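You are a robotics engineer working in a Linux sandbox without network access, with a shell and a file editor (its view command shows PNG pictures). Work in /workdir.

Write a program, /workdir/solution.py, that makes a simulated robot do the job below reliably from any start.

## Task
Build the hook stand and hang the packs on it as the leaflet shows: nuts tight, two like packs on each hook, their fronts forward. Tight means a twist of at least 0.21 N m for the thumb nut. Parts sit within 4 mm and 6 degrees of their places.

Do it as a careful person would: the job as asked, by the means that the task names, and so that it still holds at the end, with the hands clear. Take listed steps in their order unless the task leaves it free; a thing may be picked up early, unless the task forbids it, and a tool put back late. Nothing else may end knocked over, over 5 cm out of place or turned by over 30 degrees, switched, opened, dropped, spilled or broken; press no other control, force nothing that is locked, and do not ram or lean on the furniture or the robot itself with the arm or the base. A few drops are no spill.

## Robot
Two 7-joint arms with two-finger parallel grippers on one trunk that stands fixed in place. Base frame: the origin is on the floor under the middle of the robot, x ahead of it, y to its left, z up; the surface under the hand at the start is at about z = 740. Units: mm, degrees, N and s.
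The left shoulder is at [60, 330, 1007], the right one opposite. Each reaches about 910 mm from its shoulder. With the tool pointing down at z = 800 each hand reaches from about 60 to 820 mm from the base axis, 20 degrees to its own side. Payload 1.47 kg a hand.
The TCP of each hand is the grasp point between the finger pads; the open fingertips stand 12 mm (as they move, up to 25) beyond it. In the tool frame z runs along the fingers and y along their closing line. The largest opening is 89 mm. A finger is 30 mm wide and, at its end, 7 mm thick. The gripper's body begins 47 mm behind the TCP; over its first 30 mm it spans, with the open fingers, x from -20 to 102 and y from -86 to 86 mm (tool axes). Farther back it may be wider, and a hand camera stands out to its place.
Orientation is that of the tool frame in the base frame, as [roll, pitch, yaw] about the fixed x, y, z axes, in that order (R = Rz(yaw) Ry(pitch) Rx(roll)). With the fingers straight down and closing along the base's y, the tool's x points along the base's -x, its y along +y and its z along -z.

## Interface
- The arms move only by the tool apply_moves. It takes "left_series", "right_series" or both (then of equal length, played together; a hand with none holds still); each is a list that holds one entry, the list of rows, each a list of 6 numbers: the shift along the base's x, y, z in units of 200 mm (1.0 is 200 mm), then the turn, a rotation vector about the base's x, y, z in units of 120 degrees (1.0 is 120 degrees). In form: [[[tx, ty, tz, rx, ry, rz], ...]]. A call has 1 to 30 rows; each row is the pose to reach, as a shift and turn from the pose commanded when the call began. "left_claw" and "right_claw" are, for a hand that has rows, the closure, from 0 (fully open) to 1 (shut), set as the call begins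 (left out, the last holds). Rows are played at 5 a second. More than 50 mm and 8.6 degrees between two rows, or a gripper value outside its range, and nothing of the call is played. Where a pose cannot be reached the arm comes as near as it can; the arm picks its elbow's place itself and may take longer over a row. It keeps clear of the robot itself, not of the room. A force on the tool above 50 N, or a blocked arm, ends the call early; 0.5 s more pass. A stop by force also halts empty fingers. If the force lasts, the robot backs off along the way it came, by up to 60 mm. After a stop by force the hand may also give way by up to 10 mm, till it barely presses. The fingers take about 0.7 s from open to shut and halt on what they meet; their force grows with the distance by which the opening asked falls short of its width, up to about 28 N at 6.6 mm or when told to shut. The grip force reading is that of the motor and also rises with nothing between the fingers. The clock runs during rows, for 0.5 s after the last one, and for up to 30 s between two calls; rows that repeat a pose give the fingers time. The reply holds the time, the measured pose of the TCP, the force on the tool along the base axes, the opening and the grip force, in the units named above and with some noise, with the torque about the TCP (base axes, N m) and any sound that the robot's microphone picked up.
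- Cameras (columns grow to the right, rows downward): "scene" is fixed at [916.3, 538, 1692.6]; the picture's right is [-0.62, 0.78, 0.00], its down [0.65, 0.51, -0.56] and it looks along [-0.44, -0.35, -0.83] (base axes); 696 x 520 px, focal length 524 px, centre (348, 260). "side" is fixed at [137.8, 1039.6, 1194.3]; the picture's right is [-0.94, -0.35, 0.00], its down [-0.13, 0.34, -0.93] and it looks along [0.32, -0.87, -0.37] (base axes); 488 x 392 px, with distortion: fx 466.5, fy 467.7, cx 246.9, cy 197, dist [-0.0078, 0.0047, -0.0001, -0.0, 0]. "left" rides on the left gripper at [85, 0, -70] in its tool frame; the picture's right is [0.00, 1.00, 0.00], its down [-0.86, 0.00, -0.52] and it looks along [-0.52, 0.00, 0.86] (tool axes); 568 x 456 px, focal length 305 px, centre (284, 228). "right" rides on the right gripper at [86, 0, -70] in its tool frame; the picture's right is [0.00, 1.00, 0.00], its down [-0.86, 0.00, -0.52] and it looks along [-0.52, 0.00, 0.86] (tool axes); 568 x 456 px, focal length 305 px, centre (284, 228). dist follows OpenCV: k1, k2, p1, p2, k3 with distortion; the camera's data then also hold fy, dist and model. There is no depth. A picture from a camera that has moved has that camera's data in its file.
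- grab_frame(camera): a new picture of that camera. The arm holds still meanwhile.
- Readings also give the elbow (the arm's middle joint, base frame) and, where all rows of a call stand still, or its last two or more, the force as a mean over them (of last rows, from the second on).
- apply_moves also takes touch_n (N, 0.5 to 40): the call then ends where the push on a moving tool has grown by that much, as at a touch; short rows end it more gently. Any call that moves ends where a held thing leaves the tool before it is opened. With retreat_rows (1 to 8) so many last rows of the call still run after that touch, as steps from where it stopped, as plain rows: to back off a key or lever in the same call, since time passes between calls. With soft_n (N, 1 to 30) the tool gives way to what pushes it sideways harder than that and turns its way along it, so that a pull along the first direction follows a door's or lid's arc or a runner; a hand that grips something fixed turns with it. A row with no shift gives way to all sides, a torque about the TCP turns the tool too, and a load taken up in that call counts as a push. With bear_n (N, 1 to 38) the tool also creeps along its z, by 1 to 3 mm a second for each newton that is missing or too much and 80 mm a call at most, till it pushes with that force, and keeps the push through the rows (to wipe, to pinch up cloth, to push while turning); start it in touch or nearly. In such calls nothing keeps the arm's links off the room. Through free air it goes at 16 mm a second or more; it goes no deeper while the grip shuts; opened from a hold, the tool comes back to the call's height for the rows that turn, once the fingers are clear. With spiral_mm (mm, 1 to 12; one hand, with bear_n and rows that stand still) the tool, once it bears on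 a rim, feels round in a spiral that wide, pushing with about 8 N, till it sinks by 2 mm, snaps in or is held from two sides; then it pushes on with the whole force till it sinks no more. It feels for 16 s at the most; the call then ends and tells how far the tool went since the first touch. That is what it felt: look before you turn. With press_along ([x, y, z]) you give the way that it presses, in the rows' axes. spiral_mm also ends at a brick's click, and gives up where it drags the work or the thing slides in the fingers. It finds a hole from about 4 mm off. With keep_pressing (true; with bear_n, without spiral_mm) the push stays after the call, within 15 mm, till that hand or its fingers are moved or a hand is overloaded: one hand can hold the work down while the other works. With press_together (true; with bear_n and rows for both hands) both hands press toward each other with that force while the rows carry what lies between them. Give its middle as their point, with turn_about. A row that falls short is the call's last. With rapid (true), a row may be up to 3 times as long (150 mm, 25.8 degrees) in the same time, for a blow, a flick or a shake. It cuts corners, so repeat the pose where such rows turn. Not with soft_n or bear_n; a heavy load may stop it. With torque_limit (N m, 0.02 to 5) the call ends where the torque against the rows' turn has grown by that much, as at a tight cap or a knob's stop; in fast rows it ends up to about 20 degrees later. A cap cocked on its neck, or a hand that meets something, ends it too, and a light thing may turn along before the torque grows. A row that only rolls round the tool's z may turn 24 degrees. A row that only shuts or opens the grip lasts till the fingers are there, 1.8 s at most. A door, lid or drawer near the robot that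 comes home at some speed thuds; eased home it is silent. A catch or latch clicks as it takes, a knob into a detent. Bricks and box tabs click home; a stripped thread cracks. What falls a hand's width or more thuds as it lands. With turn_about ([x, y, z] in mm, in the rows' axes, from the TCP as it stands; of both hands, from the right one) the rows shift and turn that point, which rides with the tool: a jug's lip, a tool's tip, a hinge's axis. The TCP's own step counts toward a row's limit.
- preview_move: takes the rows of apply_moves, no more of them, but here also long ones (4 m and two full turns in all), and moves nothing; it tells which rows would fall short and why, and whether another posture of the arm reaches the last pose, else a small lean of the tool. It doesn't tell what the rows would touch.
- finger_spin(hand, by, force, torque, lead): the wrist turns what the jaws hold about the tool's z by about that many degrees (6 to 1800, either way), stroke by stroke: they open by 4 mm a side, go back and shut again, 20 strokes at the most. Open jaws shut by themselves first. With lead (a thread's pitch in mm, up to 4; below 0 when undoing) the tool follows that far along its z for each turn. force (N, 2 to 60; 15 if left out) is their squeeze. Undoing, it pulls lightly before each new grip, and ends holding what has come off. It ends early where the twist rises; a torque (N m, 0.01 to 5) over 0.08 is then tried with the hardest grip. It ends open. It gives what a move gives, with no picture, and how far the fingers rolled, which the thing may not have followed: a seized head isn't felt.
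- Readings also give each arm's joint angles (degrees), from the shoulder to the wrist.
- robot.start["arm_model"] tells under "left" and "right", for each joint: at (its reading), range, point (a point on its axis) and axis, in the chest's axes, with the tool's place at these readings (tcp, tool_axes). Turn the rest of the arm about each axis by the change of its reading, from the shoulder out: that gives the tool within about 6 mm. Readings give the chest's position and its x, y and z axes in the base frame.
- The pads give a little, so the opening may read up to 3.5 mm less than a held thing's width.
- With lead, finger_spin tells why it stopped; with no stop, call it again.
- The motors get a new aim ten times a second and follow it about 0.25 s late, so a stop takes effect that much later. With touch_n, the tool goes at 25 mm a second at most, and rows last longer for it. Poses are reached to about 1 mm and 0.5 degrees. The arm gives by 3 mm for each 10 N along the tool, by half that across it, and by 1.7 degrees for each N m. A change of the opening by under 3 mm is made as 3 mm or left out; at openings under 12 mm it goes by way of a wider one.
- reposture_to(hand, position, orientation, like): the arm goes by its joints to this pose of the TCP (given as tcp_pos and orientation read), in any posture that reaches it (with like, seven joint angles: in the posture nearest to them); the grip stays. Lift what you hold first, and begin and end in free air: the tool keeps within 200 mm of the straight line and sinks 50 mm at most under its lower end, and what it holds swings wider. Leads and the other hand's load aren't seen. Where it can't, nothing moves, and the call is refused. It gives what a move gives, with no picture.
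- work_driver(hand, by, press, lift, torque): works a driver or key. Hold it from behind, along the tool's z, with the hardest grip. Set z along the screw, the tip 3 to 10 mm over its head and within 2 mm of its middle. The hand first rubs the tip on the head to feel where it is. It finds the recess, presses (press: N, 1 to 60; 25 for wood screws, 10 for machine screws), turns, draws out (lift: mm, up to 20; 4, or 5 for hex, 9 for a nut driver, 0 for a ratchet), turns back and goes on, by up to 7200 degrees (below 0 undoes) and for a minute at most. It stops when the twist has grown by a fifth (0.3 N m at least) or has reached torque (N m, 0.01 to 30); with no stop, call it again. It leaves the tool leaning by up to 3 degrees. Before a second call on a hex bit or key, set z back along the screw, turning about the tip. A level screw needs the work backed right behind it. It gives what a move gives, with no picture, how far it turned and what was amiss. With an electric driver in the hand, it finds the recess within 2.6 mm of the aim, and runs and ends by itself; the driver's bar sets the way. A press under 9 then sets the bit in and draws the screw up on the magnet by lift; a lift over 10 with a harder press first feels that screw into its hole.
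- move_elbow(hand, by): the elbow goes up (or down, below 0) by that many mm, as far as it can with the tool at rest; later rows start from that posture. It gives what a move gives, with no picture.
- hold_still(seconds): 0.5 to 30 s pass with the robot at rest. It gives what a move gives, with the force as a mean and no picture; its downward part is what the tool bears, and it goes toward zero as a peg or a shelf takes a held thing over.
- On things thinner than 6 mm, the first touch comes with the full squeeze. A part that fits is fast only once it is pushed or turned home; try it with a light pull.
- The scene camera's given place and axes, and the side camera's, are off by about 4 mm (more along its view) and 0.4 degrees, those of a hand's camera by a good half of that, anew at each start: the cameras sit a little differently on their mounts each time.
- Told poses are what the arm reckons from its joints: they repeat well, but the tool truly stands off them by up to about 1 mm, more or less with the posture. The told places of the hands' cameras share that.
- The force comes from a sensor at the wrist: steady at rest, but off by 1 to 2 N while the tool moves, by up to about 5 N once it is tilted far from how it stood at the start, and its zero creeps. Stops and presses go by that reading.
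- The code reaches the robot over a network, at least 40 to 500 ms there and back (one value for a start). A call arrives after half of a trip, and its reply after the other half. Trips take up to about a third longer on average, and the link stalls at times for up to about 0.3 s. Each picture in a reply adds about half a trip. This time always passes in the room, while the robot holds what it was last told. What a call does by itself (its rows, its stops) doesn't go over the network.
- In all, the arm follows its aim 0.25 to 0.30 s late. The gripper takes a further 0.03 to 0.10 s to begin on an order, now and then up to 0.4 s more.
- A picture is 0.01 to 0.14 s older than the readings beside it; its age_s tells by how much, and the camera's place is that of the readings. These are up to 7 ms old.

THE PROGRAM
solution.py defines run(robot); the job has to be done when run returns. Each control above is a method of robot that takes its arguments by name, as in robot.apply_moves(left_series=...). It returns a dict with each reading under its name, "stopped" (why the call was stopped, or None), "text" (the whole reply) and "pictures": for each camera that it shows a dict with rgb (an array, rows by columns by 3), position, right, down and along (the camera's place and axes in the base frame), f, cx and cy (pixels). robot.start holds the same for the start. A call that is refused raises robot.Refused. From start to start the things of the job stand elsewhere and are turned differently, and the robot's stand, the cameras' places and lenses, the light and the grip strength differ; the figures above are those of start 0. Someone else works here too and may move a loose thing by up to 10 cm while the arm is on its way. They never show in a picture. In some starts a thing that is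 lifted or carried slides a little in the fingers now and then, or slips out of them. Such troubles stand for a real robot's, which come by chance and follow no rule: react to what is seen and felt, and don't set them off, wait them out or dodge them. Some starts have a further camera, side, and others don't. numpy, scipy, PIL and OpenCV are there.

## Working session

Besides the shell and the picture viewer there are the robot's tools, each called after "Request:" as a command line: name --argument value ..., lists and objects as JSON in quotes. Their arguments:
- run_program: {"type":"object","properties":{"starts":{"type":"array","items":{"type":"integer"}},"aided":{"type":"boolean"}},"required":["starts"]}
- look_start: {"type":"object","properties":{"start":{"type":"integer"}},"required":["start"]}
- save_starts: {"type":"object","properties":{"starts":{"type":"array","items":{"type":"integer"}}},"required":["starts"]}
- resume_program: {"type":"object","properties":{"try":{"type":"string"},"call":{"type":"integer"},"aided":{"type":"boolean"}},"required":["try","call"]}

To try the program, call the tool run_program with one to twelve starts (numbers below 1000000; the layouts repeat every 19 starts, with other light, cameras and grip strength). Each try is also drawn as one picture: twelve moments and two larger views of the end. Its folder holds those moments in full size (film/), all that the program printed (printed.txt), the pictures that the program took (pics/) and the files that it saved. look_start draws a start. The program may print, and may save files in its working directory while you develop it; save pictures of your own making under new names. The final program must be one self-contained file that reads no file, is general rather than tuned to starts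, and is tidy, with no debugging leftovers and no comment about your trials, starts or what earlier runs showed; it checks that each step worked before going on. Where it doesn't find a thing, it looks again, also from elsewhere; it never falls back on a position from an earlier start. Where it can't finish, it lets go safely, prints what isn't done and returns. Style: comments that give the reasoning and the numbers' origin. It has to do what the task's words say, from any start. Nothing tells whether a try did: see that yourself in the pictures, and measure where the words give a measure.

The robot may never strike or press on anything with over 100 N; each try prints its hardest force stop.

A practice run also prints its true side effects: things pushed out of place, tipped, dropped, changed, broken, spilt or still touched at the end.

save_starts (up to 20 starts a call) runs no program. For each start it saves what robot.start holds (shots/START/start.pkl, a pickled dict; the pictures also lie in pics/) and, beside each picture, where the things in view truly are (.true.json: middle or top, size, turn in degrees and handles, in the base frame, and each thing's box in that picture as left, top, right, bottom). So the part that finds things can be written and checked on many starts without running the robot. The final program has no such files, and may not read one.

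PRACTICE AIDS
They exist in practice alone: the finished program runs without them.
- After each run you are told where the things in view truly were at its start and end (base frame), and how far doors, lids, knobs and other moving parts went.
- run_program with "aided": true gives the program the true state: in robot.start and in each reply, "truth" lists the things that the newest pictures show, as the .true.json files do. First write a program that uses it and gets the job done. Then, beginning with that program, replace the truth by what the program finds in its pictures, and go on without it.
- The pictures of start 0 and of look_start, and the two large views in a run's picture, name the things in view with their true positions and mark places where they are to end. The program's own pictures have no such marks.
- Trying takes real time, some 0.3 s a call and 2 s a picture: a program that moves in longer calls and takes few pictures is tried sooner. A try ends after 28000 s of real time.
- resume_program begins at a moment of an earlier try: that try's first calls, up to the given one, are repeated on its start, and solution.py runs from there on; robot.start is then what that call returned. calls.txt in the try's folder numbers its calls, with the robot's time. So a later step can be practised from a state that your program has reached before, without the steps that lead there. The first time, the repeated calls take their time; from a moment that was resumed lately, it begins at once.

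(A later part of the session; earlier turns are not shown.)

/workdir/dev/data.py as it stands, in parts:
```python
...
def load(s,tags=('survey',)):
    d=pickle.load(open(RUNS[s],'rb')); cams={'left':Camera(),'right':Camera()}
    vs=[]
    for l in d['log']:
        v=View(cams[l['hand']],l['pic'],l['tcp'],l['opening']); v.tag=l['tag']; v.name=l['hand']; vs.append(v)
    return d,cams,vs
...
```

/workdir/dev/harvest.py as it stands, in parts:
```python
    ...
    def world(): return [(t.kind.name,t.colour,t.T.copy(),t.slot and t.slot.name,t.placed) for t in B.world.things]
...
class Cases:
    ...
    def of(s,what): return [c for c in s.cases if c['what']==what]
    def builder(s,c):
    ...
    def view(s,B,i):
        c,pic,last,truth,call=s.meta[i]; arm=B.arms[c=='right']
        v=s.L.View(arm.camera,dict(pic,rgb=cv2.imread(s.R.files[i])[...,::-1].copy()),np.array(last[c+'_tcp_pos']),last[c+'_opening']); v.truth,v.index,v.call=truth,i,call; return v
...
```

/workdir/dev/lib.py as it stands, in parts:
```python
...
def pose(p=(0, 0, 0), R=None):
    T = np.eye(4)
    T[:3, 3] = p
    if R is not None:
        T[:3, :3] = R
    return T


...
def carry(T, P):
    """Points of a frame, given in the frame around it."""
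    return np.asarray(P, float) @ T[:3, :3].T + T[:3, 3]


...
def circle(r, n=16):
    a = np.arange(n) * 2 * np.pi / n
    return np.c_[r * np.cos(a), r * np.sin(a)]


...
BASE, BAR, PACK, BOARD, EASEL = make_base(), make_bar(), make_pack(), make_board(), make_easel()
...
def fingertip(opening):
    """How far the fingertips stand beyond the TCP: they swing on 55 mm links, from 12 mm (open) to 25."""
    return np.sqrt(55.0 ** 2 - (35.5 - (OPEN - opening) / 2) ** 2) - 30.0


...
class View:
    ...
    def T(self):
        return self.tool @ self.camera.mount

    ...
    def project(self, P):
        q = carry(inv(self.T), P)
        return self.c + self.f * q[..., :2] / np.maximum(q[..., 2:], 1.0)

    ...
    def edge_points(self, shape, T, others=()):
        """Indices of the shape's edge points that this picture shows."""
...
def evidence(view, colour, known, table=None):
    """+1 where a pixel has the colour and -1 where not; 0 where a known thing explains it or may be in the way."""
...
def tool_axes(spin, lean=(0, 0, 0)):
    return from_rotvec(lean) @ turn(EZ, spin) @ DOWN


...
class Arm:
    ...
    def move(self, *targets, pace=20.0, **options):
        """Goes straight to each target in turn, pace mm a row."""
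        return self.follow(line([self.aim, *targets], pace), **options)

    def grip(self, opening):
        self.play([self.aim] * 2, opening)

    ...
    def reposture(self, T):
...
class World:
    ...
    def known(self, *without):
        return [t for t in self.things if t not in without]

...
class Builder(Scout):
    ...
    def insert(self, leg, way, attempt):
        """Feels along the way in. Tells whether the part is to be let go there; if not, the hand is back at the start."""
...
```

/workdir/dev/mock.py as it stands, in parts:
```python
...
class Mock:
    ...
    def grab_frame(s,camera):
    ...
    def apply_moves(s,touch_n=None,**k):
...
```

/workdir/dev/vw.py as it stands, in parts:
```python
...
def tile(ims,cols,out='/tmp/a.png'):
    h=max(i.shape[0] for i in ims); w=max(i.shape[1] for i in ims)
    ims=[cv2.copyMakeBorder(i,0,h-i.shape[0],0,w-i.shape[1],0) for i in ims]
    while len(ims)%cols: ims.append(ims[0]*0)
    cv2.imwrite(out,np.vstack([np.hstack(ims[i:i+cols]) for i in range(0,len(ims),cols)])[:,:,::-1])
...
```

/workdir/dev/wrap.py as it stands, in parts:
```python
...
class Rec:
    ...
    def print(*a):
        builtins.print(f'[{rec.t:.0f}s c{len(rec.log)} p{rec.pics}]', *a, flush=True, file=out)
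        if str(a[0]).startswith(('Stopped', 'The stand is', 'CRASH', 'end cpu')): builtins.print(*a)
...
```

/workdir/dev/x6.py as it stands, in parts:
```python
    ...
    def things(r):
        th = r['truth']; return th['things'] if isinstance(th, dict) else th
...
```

Request:
resume_program --try "024_start205" --call 439 --aided true

```text
start 205: the program ran to its end; ended at 1240 s after 35 calls; force stops 0; side effects: none; picture: runs/025_start205/film.png
truly, at the start (base frame, mm): hook stand base middle [444.0, -77.0, 759.0], turned -90.0 degrees; square post middle [555.0, 300.0, 827.0], turned -90.0 degrees; square post middle [555.0, 230.0, 827.0], turned -90.0 degrees; crossbar middle [313.0, -74.0, 752.0], turned 89.0 degrees; saddle hook middle [439.0, 141.0, 764.0], turned -120.0 degrees; hair tie pack middle [309.0, -361.0, 789.0], turned -100.0 degrees; hair tie pack middle [511.0, -348.0, 789.0], turned 144.0 degrees; saddle hook middle [639.0, 224.0, 756.0], turned 12.0 degrees; hair clip pack middle [583.0, -201.0, 789.0], turned 130.0 degrees; hair clip pack middle [432.0, -289.0, 789.0], turned -152.0 degrees; saddle hook middle [476.0, 298.0, 764.0], turned 93.0 degrees; shower cap pack middle [450.0, -505.0, 789.0], turned -151.0 degrees; shower cap pack middle [292.0, -277.0, 789.0], turned -45.0 degrees; saddle hook middle [617.0, 375.0, 756.0], turned 75.0 degrees; hair net pack middle [621.0, -377.0, 789.0], turned 144.0 degrees; hair net pack middle [300.0, -464.0, 789.0], turned -140.0 degrees
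truly, at the end (base frame, mm): hook stand base middle [444.0, -77.0, 759.0], turned -90.0 degrees; square post middle [489.0, 69.0, 826.0], turned -93.0 degrees; square post middle [489.0, -223.0, 826.0], turned 177.0 degrees; crossbar middle [489.0, -76.0, 887.0], turned 90.0 degrees; saddle hook middle [453.0, -110.0, 892.0], turned -91.0 degrees; hair tie pack middle [309.0, -361.0, 789.0], turned -100.0 degrees; hair tie pack middle [466.0, 24.0, 842.0], turned -91.0 degrees; saddle hook middle [453.0, 22.0, 890.0], turned -90.0 degrees; hair clip pack middle [466.0, -44.0, 842.0], turned -90.0 degrees; hair clip pack middle [432.0, -289.0, 789.0], turned -152.0 degrees; saddle hook middle [453.0, -176.0, 892.0], turned -90.0 degrees; shower cap pack middle [450.0, -505.0, 789.0], turned -151.0 degrees; shower cap pack middle [292.0, -277.0, 789.0], turned -45.0 degrees; saddle hook middle [453.0, -44.0, 890.0], turned -90.0 degrees; hair net pack middle [621.0, -377.0, 789.0], turned 144.0 degrees; hair net pack middle [300.0, -464.0, 789.0], turned -140.0 degrees
start None None [('tie', [466.0, 22.0, 842.0], -90.0, 0), ('cli', [386.0, -44.0, 853.0], -90.0, 0)]
in 12 [404.2 -43.8 882.4] 51.2 [('tie', [466.0, 22.0, 842.0], -90.0, 0), ('cli', [414.0, -44.0, 850.0], -90.0, 1)]
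in 16 [415.9 -43.8 880.2] 51.2 [('tie', [466.0, 22.0, 842.0], -90.0, 0), ('cli', [425.0, -43.0, 847.0], -90.0, 1)]
in 20 [426.9 -44.  878.9] 51.2 [('tie', [466.0, 22.0, 842.0], -90.0, 0), ('cli', [436.0, -44.0, 847.0], -90.0, 1)]
in 23 [436.1 -43.8 879.2] 51.2 [('tie', [466.0, 22.0, 842.0], -90.0, 0), ('cli', [446.0, -44.0, 847.0], -90.0, 1)]
in 26 [444.1 -43.9 878.7] 51.2 [('tie', [466.0, 22.0, 842.0], -90.0, 0), ('cli', [454.0, -44.0, 846.0], -90.0, 1)]
in 28 [449.5 -43.8 879. ] 51.2 [('tie', [466.0, 22.0, 842.0], -90.0, 0), ('cli', [460.0, -44.0, 847.0], -90.0, 1)]
in 30 [455.7 -43.  878.2] 51.2 [('tie', [466.0, 22.0, 842.0], -90.0, 0), ('cli', [466.0, -43.0, 846.0], -90.0, 1)]
call 441 [456.2 -43.6 874.7] 51.2 [('tie', [466.0, 22.0, 842.0], -90.0, 1), ('cli', [466.0, -44.0, 842.0], -90.0, 1)]
call 442 [456.3 -43.5 874.9] 56.5 [('tie', [466.0, 24.0, 842.0], -91.0, 3), ('cli', [466.0, -44.0, 842.0], -90.0, 1)]
up 3 [456.  -43.7 878.1] 56.5 [('tie', [466.0, 24.0, 842.0], -91.0, 3), ('cli', [466.0, -44.0, 842.0], -90.0, 1)]
up 6 [456.  -43.9 881.1] 56.5 [('tie', [466.0, 24.0, 842.0], -91.0, 3), ('cli', [466.0, -44.0, 842.0], -90.0, 1)]
up 9 [456.  -43.6 884.2] 56.5 [('tie', [466.0, 24.0, 842.0], -91.0, 3), ('cli', [466.0, -44.0, 842.0], -90.0, 1)]
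up 12 [455.9 -43.9 887.2] 56.5 [('tie', [466.0, 24.0, 842.0], -91.0, 3), ('cli', [466.0, -44.0, 842.0], -90.0, 1)]
up 15 [455.8 -44.  890.4] 56.5 [('tie', [466.0, 24.0, 842.0], -91.0, 3), ('cli', [466.0, -44.0, 842.0], -90.0, 1)]
call 444 [454.9 -43.4 929.6] 56.5 [('tie', [466.0, 24.0, 842.0], -91.0, 3), ('cli', [466.0, -44.0, 842.0], -90.0, 1)]
call 445 [455.  -43.5 929.4] 88.4 [('tie', [466.0, 24.0, 842.0], -91.0, 3), ('cli', [466.0, -44.0, 842.0], -90.0, 1)]
call 447 [422.9 -43.9 924.6] 88.4 [('tie', [466.0, 24.0, 842.0], -91.0, 3), ('cli', [466.0, -44.0, 842.0], -90.0, 1)]
```

```bash
cd /workdir && cat > solution.py <<'EOF'
import pickle, numpy as np
def run(robot):
    log=pickle.load(open('/workdir/runs/024_start205/rec.pkl','rb'))['log']
    def show(tag,r0=None):
        r=robot.grab_frame(camera='right')
        ts=[t for t in r['truth'] if 'pack' in t['name'] and t['centre'][2]>820]
        print(tag, r0 and np.round(r0['right_tcp_pos'],1), r0 and r0['right_opening'], [(t['name'][5:8],t['centre'],t['yaw'],t['tilt']) for t in ts])
    for i in (439,440):
        r=robot.apply_moves(**log[i][1]); show(f'call {i+1}',r)
    still=[[[0]*6]*2]
    for w in (52.5,53.3,54,54.7,55.5,56.3,58):
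        r=robot.apply_moves(right_series=still,right_claw=1-w/89); show(f'open {w}',r)
        r=robot.apply_moves(right_series=still,right_claw=1-43.8/89)
EOF
```

```text
(no output)
```

Request:
resume_program --try "024_start205" --call 439 --aided true

```text
start 205: the program ran to its end; ended at 1242 s after 25 calls; force stops 0; side effects: hung yellow is still touched; picture: runs/026_start205/film.png
truly, at the start (base frame, mm): hook stand base middle [444.0, -77.0, 759.0], turned -90.0 degrees; square post middle [555.0, 300.0, 827.0], turned -90.0 degrees; square post middle [555.0, 230.0, 827.0], turned -90.0 degrees; crossbar middle [313.0, -74.0, 752.0], turned 89.0 degrees; saddle hook middle [439.0, 141.0, 764.0], turned -120.0 degrees; hair tie pack middle [309.0, -361.0, 789.0], turned -100.0 degrees; hair tie pack middle [511.0, -348.0, 789.0], turned 144.0 degrees; saddle hook middle [639.0, 224.0, 756.0], turned 12.0 degrees; hair clip pack middle [583.0, -201.0, 789.0], turned 130.0 degrees; hair clip pack middle [432.0, -289.0, 789.0], turned -152.0 degrees; saddle hook middle [476.0, 298.0, 764.0], turned 93.0 degrees; shower cap pack middle [450.0, -505.0, 789.0], turned -151.0 degrees; shower cap pack middle [292.0, -277.0, 789.0], turned -45.0 degrees; saddle hook middle [617.0, 375.0, 756.0], turned 75.0 degrees; hair net pack middle [621.0, -377.0, 789.0], turned 144.0 degrees; hair net pack middle [300.0, -464.0, 789.0], turned -140.0 degrees
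truly, at the end (base frame, mm): hook stand base middle [444.0, -77.0, 759.0], turned -90.0 degrees; square post middle [489.0, 69.0, 826.0], turned -93.0 degrees; square post middle [488.0, -223.0, 826.0], turned 177.0 degrees; crossbar middle [489.0, -76.0, 887.0], turned 90.0 degrees; saddle hook middle [453.0, -110.0, 892.0], turned -91.0 degrees; hair tie pack middle [309.0, -361.0, 789.0], turned -100.0 degrees; hair tie pack middle [466.0, 24.0, 842.0], turned -91.0 degrees; saddle hook middle [453.0, 23.0, 890.0], turned -90.0 degrees; hair clip pack middle [466.0, -44.0, 842.0], turned -90.0 degrees; hair clip pack middle [432.0, -289.0, 789.0], turned -152.0 degrees; saddle hook middle [453.0, -176.0, 892.0], turned -90.0 degrees; shower cap pack middle [450.0, -505.0, 789.0], turned -151.0 degrees; shower cap pack middle [292.0, -277.0, 789.0], turned -45.0 degrees; saddle hook middle [453.0, -44.0, 890.0], turned -90.0 degrees; hair net pack middle [621.0, -377.0, 789.0], turned 144.0 degrees; hair net pack middle [300.0, -464.0, 789.0], turned -140.0 degrees
call 440 [456.  -43.7 878.3] 51.2 [('tie', [466.0, 22.0, 842.0], -90.0, 0), ('cli', [466.0, -44.0, 846.0], -90.0, 1)]
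call 441 [456.  -43.4 875. ] 51.2 [('tie', [466.0, 22.0, 842.0], -90.0, 1), ('cli', [466.0, -44.0, 843.0], -90.0, 1)]
open 52.5 [456.1 -43.4 875.1] 52.5 [('tie', [466.0, 23.0, 842.0], -92.0, 4), ('cli', [466.0, -44.0, 842.0], -90.0, 1)]
open 53.3 [456.1 -43.4 875.3] 53.5 [('tie', [466.0, 24.0, 842.0], -91.0, 4), ('cli', [466.0, -44.0, 842.0], -90.0, 1)]
open 54 [456.1 -43.4 875.4] 53.5 [('tie', [466.0, 24.0, 842.0], -91.0, 3), ('cli', [466.0, -44.0, 842.0], -90.0, 1)]
open 54.7 [456.  -43.4 875. ] 54.4 [('tie', [466.0, 24.0, 842.0], -91.0, 3), ('cli', [466.0, -44.0, 842.0], -90.0, 1)]
open 55.5 [456.  -43.5 875.1] 55.6 [('tie', [466.0, 24.0, 842.0], -91.0, 3), ('cli', [466.0, -44.0, 842.0], -90.0, 1)]
open 56.3 [456.1 -43.5 875.3] 56.5 [('tie', [466.0, 24.0, 842.0], -91.0, 3), ('cli', [466.0, -44.0, 842.0], -90.0, 1)]
open 58 [456.1 -43.4 875.2] 57.5 [('tie', [466.0, 24.0, 842.0], -91.0, 4), ('cli', [466.0, -44.0, 842.0], -90.0, 1)]
```

```bash
cd /workdir && cat > solution.py <<'EOF'
import pickle, numpy as np
def run(robot):
    log=pickle.load(open('/workdir/runs/024_start205/rec.pkl','rb'))['log']
    def show(tag,r0=None):
        r=robot.grab_frame(camera='right')
        ts=[t for t in r['truth'] if ('pack' in t['name'] or 'hook' in t['name']) and t['centre'][2]>820 and t['centre'][1]>-60]
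        print(tag, r0 and np.round(r0['right_tcp_pos'],1), r0 and (r0['right_opening'],r0['right_grasp_force']), [(t['name'][5:8],t['centre'],t['yaw'],t['tilt']) for t in ts])
    for i in (439,440):
        r=robot.apply_moves(**log[i][1]); show(f'call {i+1}',r)
    still=[[[0]*6]*2]
    r=robot.hold_still(seconds=3); show('wait',r)
    for w in (47.5,51,54.3,57.5,61):
        r=robot.apply_moves(right_series=still,right_claw=1-w/89); show(f'open {w}',r)
    r=robot.apply_moves(right_series=[[[0,0,k/20,0,0,0] for k in (1,2,3,4,4)]]); show('up',r)
EOF
```

```text
(no output)
```

Request:
resume_program --try "024_start205" --call 439 --aided true

```text
start 205: the program ran to its end; ended at 1229 s after 18 calls; force stops 0; side effects: none; picture: runs/027_start205/film.png
truly, at the start (base frame, mm): hook stand base middle [444.0, -77.0, 759.0], turned -90.0 degrees; square post middle [555.0, 300.0, 827.0], turned -90.0 degrees; square post middle [555.0, 230.0, 827.0], turned -90.0 degrees; crossbar middle [313.0, -74.0, 752.0], turned 89.0 degrees; saddle hook middle [439.0, 141.0, 764.0], turned -120.0 degrees; hair tie pack middle [309.0, -361.0, 789.0], turned -100.0 degrees; hair tie pack middle [511.0, -348.0, 789.0], turned 144.0 degrees; saddle hook middle [639.0, 224.0, 756.0], turned 12.0 degrees; hair clip pack middle [583.0, -201.0, 789.0], turned 130.0 degrees; hair clip pack middle [432.0, -289.0, 789.0], turned -152.0 degrees; saddle hook middle [476.0, 298.0, 764.0], turned 93.0 degrees; shower cap pack middle [450.0, -505.0, 789.0], turned -151.0 degrees; shower cap pack middle [292.0, -277.0, 789.0], turned -45.0 degrees; saddle hook middle [617.0, 375.0, 756.0], turned 75.0 degrees; hair net pack middle [621.0, -377.0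, 789.0], turned 144.0 degrees; hair net pack middle [300.0, -464.0, 789.0], turned -140.0 degrees
truly, at the end (base frame, mm): hook stand base middle [444.0, -77.0, 759.0], turned -90.0 degrees; square post middle [489.0, 69.0, 826.0], turned -93.0 degrees; square post middle [489.0, -223.0, 826.0], turned 177.0 degrees; crossbar middle [489.0, -76.0, 887.0], turned 90.0 degrees; saddle hook middle [453.0, -110.0, 892.0], turned -91.0 degrees; hair tie pack middle [309.0, -361.0, 789.0], turned -100.0 degrees; hair tie pack middle [466.0, 24.0, 842.0], turned -92.0 degrees; saddle hook middle [453.0, 23.0, 890.0], turned -90.0 degrees; hair clip pack middle [466.0, -44.0, 842.0], turned -90.0 degrees; hair clip pack middle [432.0, -289.0, 789.0], turned -152.0 degrees; saddle hook middle [453.0, -176.0, 892.0], turned -90.0 degrees; shower cap pack middle [450.0, -505.0, 789.0], turned -151.0 degrees; shower cap pack middle [292.0, -277.0, 789.0], turned -45.0 degrees; saddle hook middle [453.0, -44.0, 890.0], turned -90.0 degrees; hair net pack middle [621.0, -377.0, 789.0], turned 144.0 degrees; hair net pack middle [300.0, -464.0, 789.0], turned -140.0 degrees
call 440 [456.1 -43.6 878.6] (51.2, 14.2) [('tie', [466.0, 22.0, 842.0], -90.0, 0), ('e h', [453.0, 22.0, 890.0], -90.0, 3), ('cli', [466.0, -43.0, 846.0], -90.0, 1), ('e h', [453.0, -44.0, 892.0], -90.0, 0)]
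call 441 [456.  -43.4 875.1] (51.2, 14.2) [('tie', [466.0, 22.0, 842.0], -90.0, 1), ('e h', [453.0, 22.0, 890.0], -90.0, 3), ('cli', [466.0, -44.0, 843.0], -90.0, 1), ('e h', [453.0, -44.0, 891.0], -90.0, 1)]
wait [456.  -43.4 875.1] (51.2, 14.5) [('tie', [466.0, 22.0, 842.0], -90.0, 1), ('e h', [453.0, 22.0, 890.0], -90.0, 3), ('cli', [466.0, -44.0, 843.0], -90.0, 1), ('e h', [453.0, -44.0, 891.0], -90.0, 1)]
open 47.5 [456.  -43.4 875. ] (51.7, 8.4) [('tie', [466.0, 22.0, 842.0], -90.0, 1), ('e h', [453.0, 22.0, 890.0], -90.0, 3), ('cli', [466.0, -44.0, 843.0], -90.0, 1), ('e h', [453.0, -44.0, 891.0], -90.0, 1)]
open 51 [456.1 -43.4 875.1] (52.1, 1.4) [('tie', [466.0, 23.0, 842.0], -91.0, 3), ('e h', [453.0, 22.0, 890.0], -90.0, 3), ('cli', [466.0, -44.0, 842.0], -90.0, 1), ('e h', [453.0, -44.0, 890.0], -90.0, 3)]
open 54.3 [456.1 -43.4 875.1] (54.8, 0.0) [('tie', [466.0, 23.0, 842.0], -91.0, 3), ('e h', [453.0, 22.0, 890.0], -90.0, 3), ('cli', [466.0, -44.0, 842.0], -90.0, 1), ('e h', [453.0, -44.0, 890.0], -90.0, 3)]
open 57.5 [456.1 -43.4 875.1] (57.5, 0.1) [('tie', [466.0, 24.0, 842.0], -92.0, 2), ('e h', [453.0, 22.0, 890.0], -90.0, 3), ('cli', [466.0, -44.0, 842.0], -90.0, 1), ('e h', [453.0, -44.0, 890.0], -90.0, 3)]
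open 61 [456.1 -43.4 875.1] (60.9, 0.0) [('tie', [466.0, 27.0, 842.0], -91.0, 1), ('e h', [453.0, 23.0, 890.0], -90.0, 3), ('cli', [466.0, -44.0, 842.0], -90.0, 1), ('e h', [453.0, -44.0, 890.0], -90.0, 3)]
up [456. -44. 915.] (60.9, 0.1) [('tie', [466.0, 24.0, 842.0], -92.0, 4), ('e h', [453.0, 23.0, 890.0], -90.0, 3), ('cli', [466.0, -44.0, 842.0], -90.0, 1), ('e h', [453.0, -44.0, 890.0], -90.0, 3)]
```

```bash
cd /workdir && cat dev/lib.py > solution.py && cat >> solution.py <<'EOF'

def run(robot):
    arm=Arm(robot,'left')
    arm.reposture(pose((555,359,900),tool_axes(0)))
    for w in (52,):
        arm.grip(w); print('opening',arm.opening, 'model tip',fingertip(arm.opening))
        R=arm.aim[:3,:3]
        arm.move(pose((555,310+w/2+3,815),R)); arm.move(pose((555,310+w/2+3,790),R),pace=0.7,touch_n=2); top=arm.T[2,3]; print('top',arm.T[:3,3])
        arm.move(pose((555,310+w/2+3,815),R)); arm.move(pose((555,315+w/2+20,815),R))
        for d in (2,4,6,7,8,9,10,11,12,14,17,21,26):
            arm.move(pose((555,315+w/2+19,top-d),R),pace=5)
            arm.move(pose((555,315+w/2+2,top-d),R),pace=0.5,touch_n=2); print(d,(arm.T[:3,3]-(555,315+arm.opening/2,top)).round(2),arm.opening)
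            arm.move(pose((555,315+w/2+19,top-d),R),pace=5)
        arm.move(pose((555,315+w/2+19,900),R))
EOF
```

```text
(no output)
```

Request:
resume_program --try "024_start205" --call 439 --aided true

```text
start 205: the program ran to its end; ended at 1319 s after 46 calls; force stops 0; side effects: hung yellow is still touched; picture: runs/028_start205/film.png
truly, at the start (base frame, mm): hook stand base middle [444.0, -77.0, 759.0], turned -90.0 degrees; square post middle [555.0, 300.0, 827.0], turned -90.0 degrees; square post middle [555.0, 230.0, 827.0], turned -90.0 degrees; crossbar middle [313.0, -74.0, 752.0], turned 89.0 degrees; saddle hook middle [439.0, 141.0, 764.0], turned -120.0 degrees; hair tie pack middle [309.0, -361.0, 789.0], turned -100.0 degrees; hair tie pack middle [511.0, -348.0, 789.0], turned 144.0 degrees; saddle hook middle [639.0, 224.0, 756.0], turned 12.0 degrees; hair clip pack middle [583.0, -201.0, 789.0], turned 130.0 degrees; hair clip pack middle [432.0, -289.0, 789.0], turned -152.0 degrees; saddle hook middle [476.0, 298.0, 764.0], turned 93.0 degrees; shower cap pack middle [450.0, -505.0, 789.0], turned -151.0 degrees; shower cap pack middle [292.0, -277.0, 789.0], turned -45.0 degrees; saddle hook middle [617.0, 375.0, 756.0], turned 75.0 degrees; hair net pack middle [621.0, -377.0, 789.0], turned 144.0 degrees; hair net pack middle [300.0, -464.0, 789.0], turned -140.0 degrees
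truly, at the end (base frame, mm): hook stand base middle [444.0, -77.0, 759.0], turned -90.0 degrees; square post middle [489.0, 69.0, 826.0], turned -93.0 degrees; square post middle [489.0, -223.0, 826.0], turned 177.0 degrees; crossbar middle [489.0, -76.0, 887.0], turned 90.0 degrees; saddle hook middle [453.0, -110.0, 892.0], turned -91.0 degrees; hair tie pack middle [309.0, -361.0, 789.0], turned -100.0 degrees; hair tie pack middle [466.0, 22.0, 842.0], turned -90.0 degrees; saddle hook middle [453.0, 22.0, 890.0], turned -90.0 degrees; hair clip pack middle [386.0, -44.0, 853.0], turned -90.0 degrees; hair clip pack middle [432.0, -289.0, 789.0], turned -152.0 degrees; saddle hook middle [453.0, -176.0, 892.0], turned -90.0 degrees; shower cap pack middle [450.0, -505.0, 789.0], turned -151.0 degrees; shower cap pack middle [292.0, -277.0, 789.0], turned -45.0 degrees; saddle hook middle [453.0, -44.0, 892.0], turned -90.0 degrees; hair net pack middle [621.0, -377.0, 789.0], turned 144.0 degrees; hair net pack middle [300.0, -464.0, 789.0], turned -140.0 degrees
opening 51.7 model tip 22.355300591248636
top [555.1 339.2 799.2]
2 [ 0.3   5.85 -0.6 ] 51.7
4 [-0.2  7.6 -4.2] 51.2
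6 [-0.4  7.7 -6.1] 51.2
7 [ 0.6  7.7 -6.5] 51.2
8 [-0.1  12.45 -8.  ] 51.7
9 [ 0.2 14.2 -9. ] 51.2
10 [-0.3 14.3 -9.9] 51.2
11 [  0.   14.4 -11.5] 51.2
12 [ -0.2  14.5 -12.3] 51.2
14 [ -0.1  14.6 -13.5] 51.2
17 [  0.3  14.6 -16.7] 51.2
21 [  0.   14.7 -21.2] 51.2
26 [ -0.3  14.6 -26. ] 51.2
```

```bash
cd /workdir && for f in runs/02[1-4]_*/log.txt runs/018_*/log.txt; do awk -v f=$f '/-> /{last=$0} /in hand|slipped/{ if (last ~ /pack/) {sub(/.*\] (left|right) /,"",last); print substr(f,6,13), $0}}' $f; done | grep -v slipped | sed 's/\[[0-9]*s c[0-9]* p[0-9]*\]//' | head -60; cat dev/t_plan.py dev/t_rest.py
```

```text
021_start11/l     in hand [-1.  -0.  -5.4] [-0.1  1.6  0. ]
021_start11/l     in hand [ 0.9 -0.3 -9.8] [-0.1 -1.2  0. ]
021_start11/l     in hand [ 1.6 -0.1 -1.6] [-0.  -2.1 -0. ]
021_start11/l     in hand [ 1.  -0.1 -5.8] [ 0.   1.1 -0. ]
021_start11/l     in hand [ 1.2 -0.1 -1.6] [ 0.1 -2.1  0. ]
021_start11/l     in hand [-0.8 -0.3  0.9] [-0.   4.3 -0.1]
021_start11/l     in hand [-0.3 -0.  -1.8] [ 0.  3. -0.]
021_start22/l     in hand [ 0.1  0.5 -8.1] [ 0.1  2.2 -0. ]
021_start22/l     in hand [-1.4  0.   0.7] [-0.   5.4  0. ]
021_start22/l     in hand [ 0.5  0.2 -1.3] [-0.   0.  -0.1]
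021_start22/l     in hand [ 1.4 -0.  -1.4] [-0.   0.1 -0.1]
021_start26/l     in hand [-0.2  0.2 -4.7] [0.2 0.3 0.1]
021_start26/l     in hand [-0.6 -0.1 -2.2] [ 0.   2.9 -0. ]
021_start55/l     in hand [-0.2  0.1  0.3] [ 0.1  3.2 -0. ]
021_start57/l     in hand [ 1.4 -0.1 -1.3] [-0.1 -2.3  0. ]
021_start57/l     in hand [ 0.8 -0.  -1.3] [-0.   1.2  0. ]
021_start57/l     in hand [ 0.1 -0.1 -1.9] [-0.1 -0.1  0. ]
021_start65/l     in hand [ 1.2  0.1 -1.4] [ 0.1 -2.  -0. ]
021_start65/l     in hand [ 1. -0. -1.] [ 0.   1.1 -0. ]
021_start66/l     in hand [-0.1 -0.1 -0.1] [ 0.   3.1 -0.1]
021_start66/l     in hand [-0.  -0.2 -0.1] [-0.   2.9  0. ]
021_start69/l     in hand [-0.4 -0.   0.3] [ 0.   3.5 -0. ]
021_start81/l     in hand [ 1.7 -0.1 -2.7] [ 0.  -2.7  0. ]
021_start81/l     in hand [ 0.9 -0.1 -5.4] [ 0.1  1.1 -0. ]
021_start81/l     in hand [ 1.1 -0.  -0.7] [-0.2  0.9  0. ]
022_start100/     in hand [ 0.8 -0.  -2.3] [ 0.  -0.9 -0. ] True
022_start100/     in hand [0. 0. 0.] [0. 0. 0.] True
022_start100/     in hand [ 1.2 -0.1 -1.2] [-0.   0.5  0. ] True
022_start103/     in hand [0. 0. 0.] [0. 0. 0.] True
022_start103/     in hand [ 1.5 -0.1 -2.3] [-0.2  0.  -0.1] True
022_start103/     in hand [-0.3  0.1 -7.4] [ 0.   2.6 -0. ] True
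022_start104/     in hand [-0.   0.  -0.2] [ 0.1  3.1 -0.1] True
022_start104/     in hand [ 0.5 -0.4 -1.7] [-0.   0.2  0.1] True
022_start105/     in hand [ 1.3 -0.3 -1.5] [-0.1 -2.  -0. ] True
022_start105/     in hand [0. 0. 0.] [0. 0. 0.] True
022_start106/     in hand [ 1.1  0.  -1.8] [ 0.  -1.9  0.2] True
022_start106/     in hand [-1.   0.1 -3.5] [-0.1  4.1  0. ] True
022_start106/     in hand [ 0.9  0.2 -2. ] [-0.1 -1.3  0. ] True
022_start107/     in hand [0. 0. 0.] [0. 0. 0.] True
022_start107/     in hand [-0.  -0.  -0.6] [ 0.   3.2 -0.1] True
022_start107/     in hand [ 2.  -0.3 -4.8] [-0.1 -0.7 -0. ] True
022_start108/     in hand [-0.6 -0.  -0.8] [-0.   3.3 -0. ] True
022_start110/     in hand [0. 0. 0.] [0. 0. 0.] True
022_start110/     in hand [ 0.9 -0.3 -7.6] [-0.1  1.  -0. ] True
022_start110/     in hand [0. 0. 0.] [0. 0. 0.] True
022_start110/     in hand [0. 0. 0.] [0. 0. 0.] True
022_start110/     in hand [0. 0. 0.] [0. 0. 0.] True
022_start111/     in hand [0. 0. 0.] [0. 0. 0.] True
022_start111/     in hand [ 1.  -0.5 -8.7] [-0.   0.9 -0.1] True
022_start111/     in hand [ 1.3 -0.6 -9.3] [-0.   0.4 -0. ] True
024_start200/     in hand [0. 0. 0.] [0. 0. 0.] True
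024_start200/     in hand [ 1.   0.2 -1.7] [ 0.1 -1.6  0.1] True
024_start200/     in hand [ 1.3  0.2 -1.7] [-0.1 -2.1  0. ] True
024_start200/     in hand [0. 0. 0.] [0. 0. 0.] True
024_start201/     in hand [ 1.3 -0.1 -9.4] [-0.  -1.6  0. ] True
024_start202/     in hand [-0.1  0.  -0. ] [-0.2  3.3  0.2] True
024_start202/     in hand [ 0.7 -0.1 -1.5] [-0.3 -0.6  0.2] True
024_start202/     in hand [ 1.6  0.2 -3.3] [-0.3 -0.3  0.1] True
024_start203/     in hand [-0.1  0.2 -4.3] [-0.   0.5 -0. ] True
024_start203/     in hand [ 0.9  0.2 -4.3] [ 0.1 -0.3 -0. ] True
import os; os.environ['OMP_NUM_THREADS']=os.environ['OPENBLAS_NUM_THREADS']='1'
import sys,pickle,time; sys.path.insert(0,'/workdir/dev')
from lib import *
def builder(s):
    w=pickle.load(open(f'/workdir/dev/world{s}.pkl','rb'))
    class R: start=w['start']
    B=Builder(R); B.world.things=[Thing(KINDS[n],c,T) for n,c,T in w['things']]; B.world.table=Solid(w['table'],-1e4,1e4)
    B.base=B.all('base')[0]; B.slots=leaflet_steps(B.base); B.active=B.arms[0]
    for a in B.arms: a.aim=a.T=a.parking; a.q=a.joints.solve(a.T)
    return B
def tilts(leg):
    a,b=leg.thing.T@leg.before@leg.grip.G,leg.goal.poses()[-1]@leg.after@leg.grip.G
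    return f"{angle(a[:3,2],-EZ):.0f}/{angle(b[:3,2],-EZ):.0f}"
def fill(B,slot,out):
    for k in range(5):
        t0=time.time()
        try: leg=B.choose(slot)
        except Trouble: out.append(f'FAIL:{slot.name}({time.time()-t0:.0f}s)'); return False
        dt=time.time()-t0; tl=tilts(leg)
        out.append(f"{leg.arm.name[0].upper()}{leg.thing.kind.name[0] if leg.thing.shape is not POST else 'o'}{'' if leg.goal is slot else '>spot'+'^'*(leg.goal.spare>0)}{leg.cost:.0f}"+('' if tl=='0/0' else f'[{tl}]')+(f'({dt:.0f}s)' if dt>1.5 else ''))
        B.active=leg.arm; leg.thing.T=leg.goal.poses()[-1] if leg.goal.mates else leg.goal.T; leg.thing.seen_by=leg.arm
        for m in leg.goal.mates: m.thing.seen_by=leg.arm
        if leg.goal is slot: slot.thing=leg.thing; leg.thing.slot=slot; leg.thing.placed=True; return True
    out.append('LOOP:'+slot.name); return False
if __name__=='__main__':
    for s in map(int,sys.argv[1:]):
        B=builder(s); out=[]
        for slot in B.slots:
            if not fill(B,slot,out): break
        print(s,' '.join(out),flush=True)
"""each kind dropped in each rest near its start place or the stand: can the planner recover?"""
import sys; sys.path.insert(0,'/workdir/dev')
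from t_plan import *
s=int(sys.argv[1]); rng=np.random.default_rng(int(sys.argv[2]))
B=builder(s); done=set()
for slot in B.slots:
    if slot.kind.name not in done or slot.name in ('right nut','hook 4','front yellow pack'):
        done.add(slot.kind.name)
        things=B.parts_for(slot); thing=things[0]; others=things[1:]
        for o in others: o.colour='x'
        T0=thing.T
        for ri,R in enumerate(thing.kind.rests):
            for near in (T0[:2,3],slot.poses()[-1][:2,3]):
                for k in range(500):
                    p=near+rng.normal(0,30+k,2); T=thing.kind.resting(turn(EZ,rng.uniform(0,360))@R,p,level_under(np.r_[p,0],B.world.things)+.02)
                    if B.world.gap(thing.shape,[T],[thing])>-.01 and B.world.table.distance(np.r_[p,720])<-30: break
                save=[(t,t.T) for t in B.world.things]; thing.T=T; out=[]
                fill(B,slot,out); print(s,slot.name,'up',R[2].round().astype(int),p.round(),' '.join(out),flush=True)
                for t,X in save: t.T=X
                slot.thing=thing.slot=None
        for o in others: o.colour=slot.colour
    fill(B,slot,[])
```

```bash
cd /workdir && cat > /tmp/b1.py <<'EOF'
import sys; sys.path.insert(0,'/workdir/dev')
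from harvest import *
import lib as L
from lib import *
C=Cases('024_start207',L)
c=[c for c in C.of('locate') if c['views']==[40,41]][0]
B=C.builder(c); t=B.world.things[c['thing']]; vs=[C.view(B,i) for i in c['views']]; known=B.world.known(t); ims=[]
for v in vs:
    im=gam(v.rgb,.7).copy()
    for T,col in((t.T,(255,0,0)),(c['T'],(0,0,255))):
        for uv in v.project(carry(T,BAR.P[v.edge_points(BAR,T)])): cv2.circle(im,np.int32(uv.round()),0,col,-1)
    e=evidence(v,'green',known,B.world.table); ims+=[im,np.uint8(np.dstack([e*127+127]*3))]
c=[c for c in C.of('stock') if c['views'][0]>=50][0]; B=C.builder(c); print([c['views'] for c in C.of('stock')])
for i in c['views'][:2]:
    v=C.view(B,i); e=evidence(v,'green',B.world.things,B.world.table); ims+=[gam(v.rgb,.7),np.uint8(np.dstack([e*127+127]*3))]
tile(ims,4)
EOF
python3 /tmp/b1.py
```

```text
[[0, 1, 2, 3, 4, 5, 6, 7, 8, 9, 10, 11, 12, 13, 14, 15, 16, 17, 18, 19], [25, 26, 27], [50, 51, 52], [50, 51, 52, 53, 54, 55], [56, 57, 58, 59, 60, 61, 62, 63, 64, 65, 66, 67, 68, 69, 70, 71, 72, 73], [74, 75, 76, 77, 78, 79, 80, 81, 82, 83, 84, 85, 86, 87, 88, 89, 90, 91]]
```

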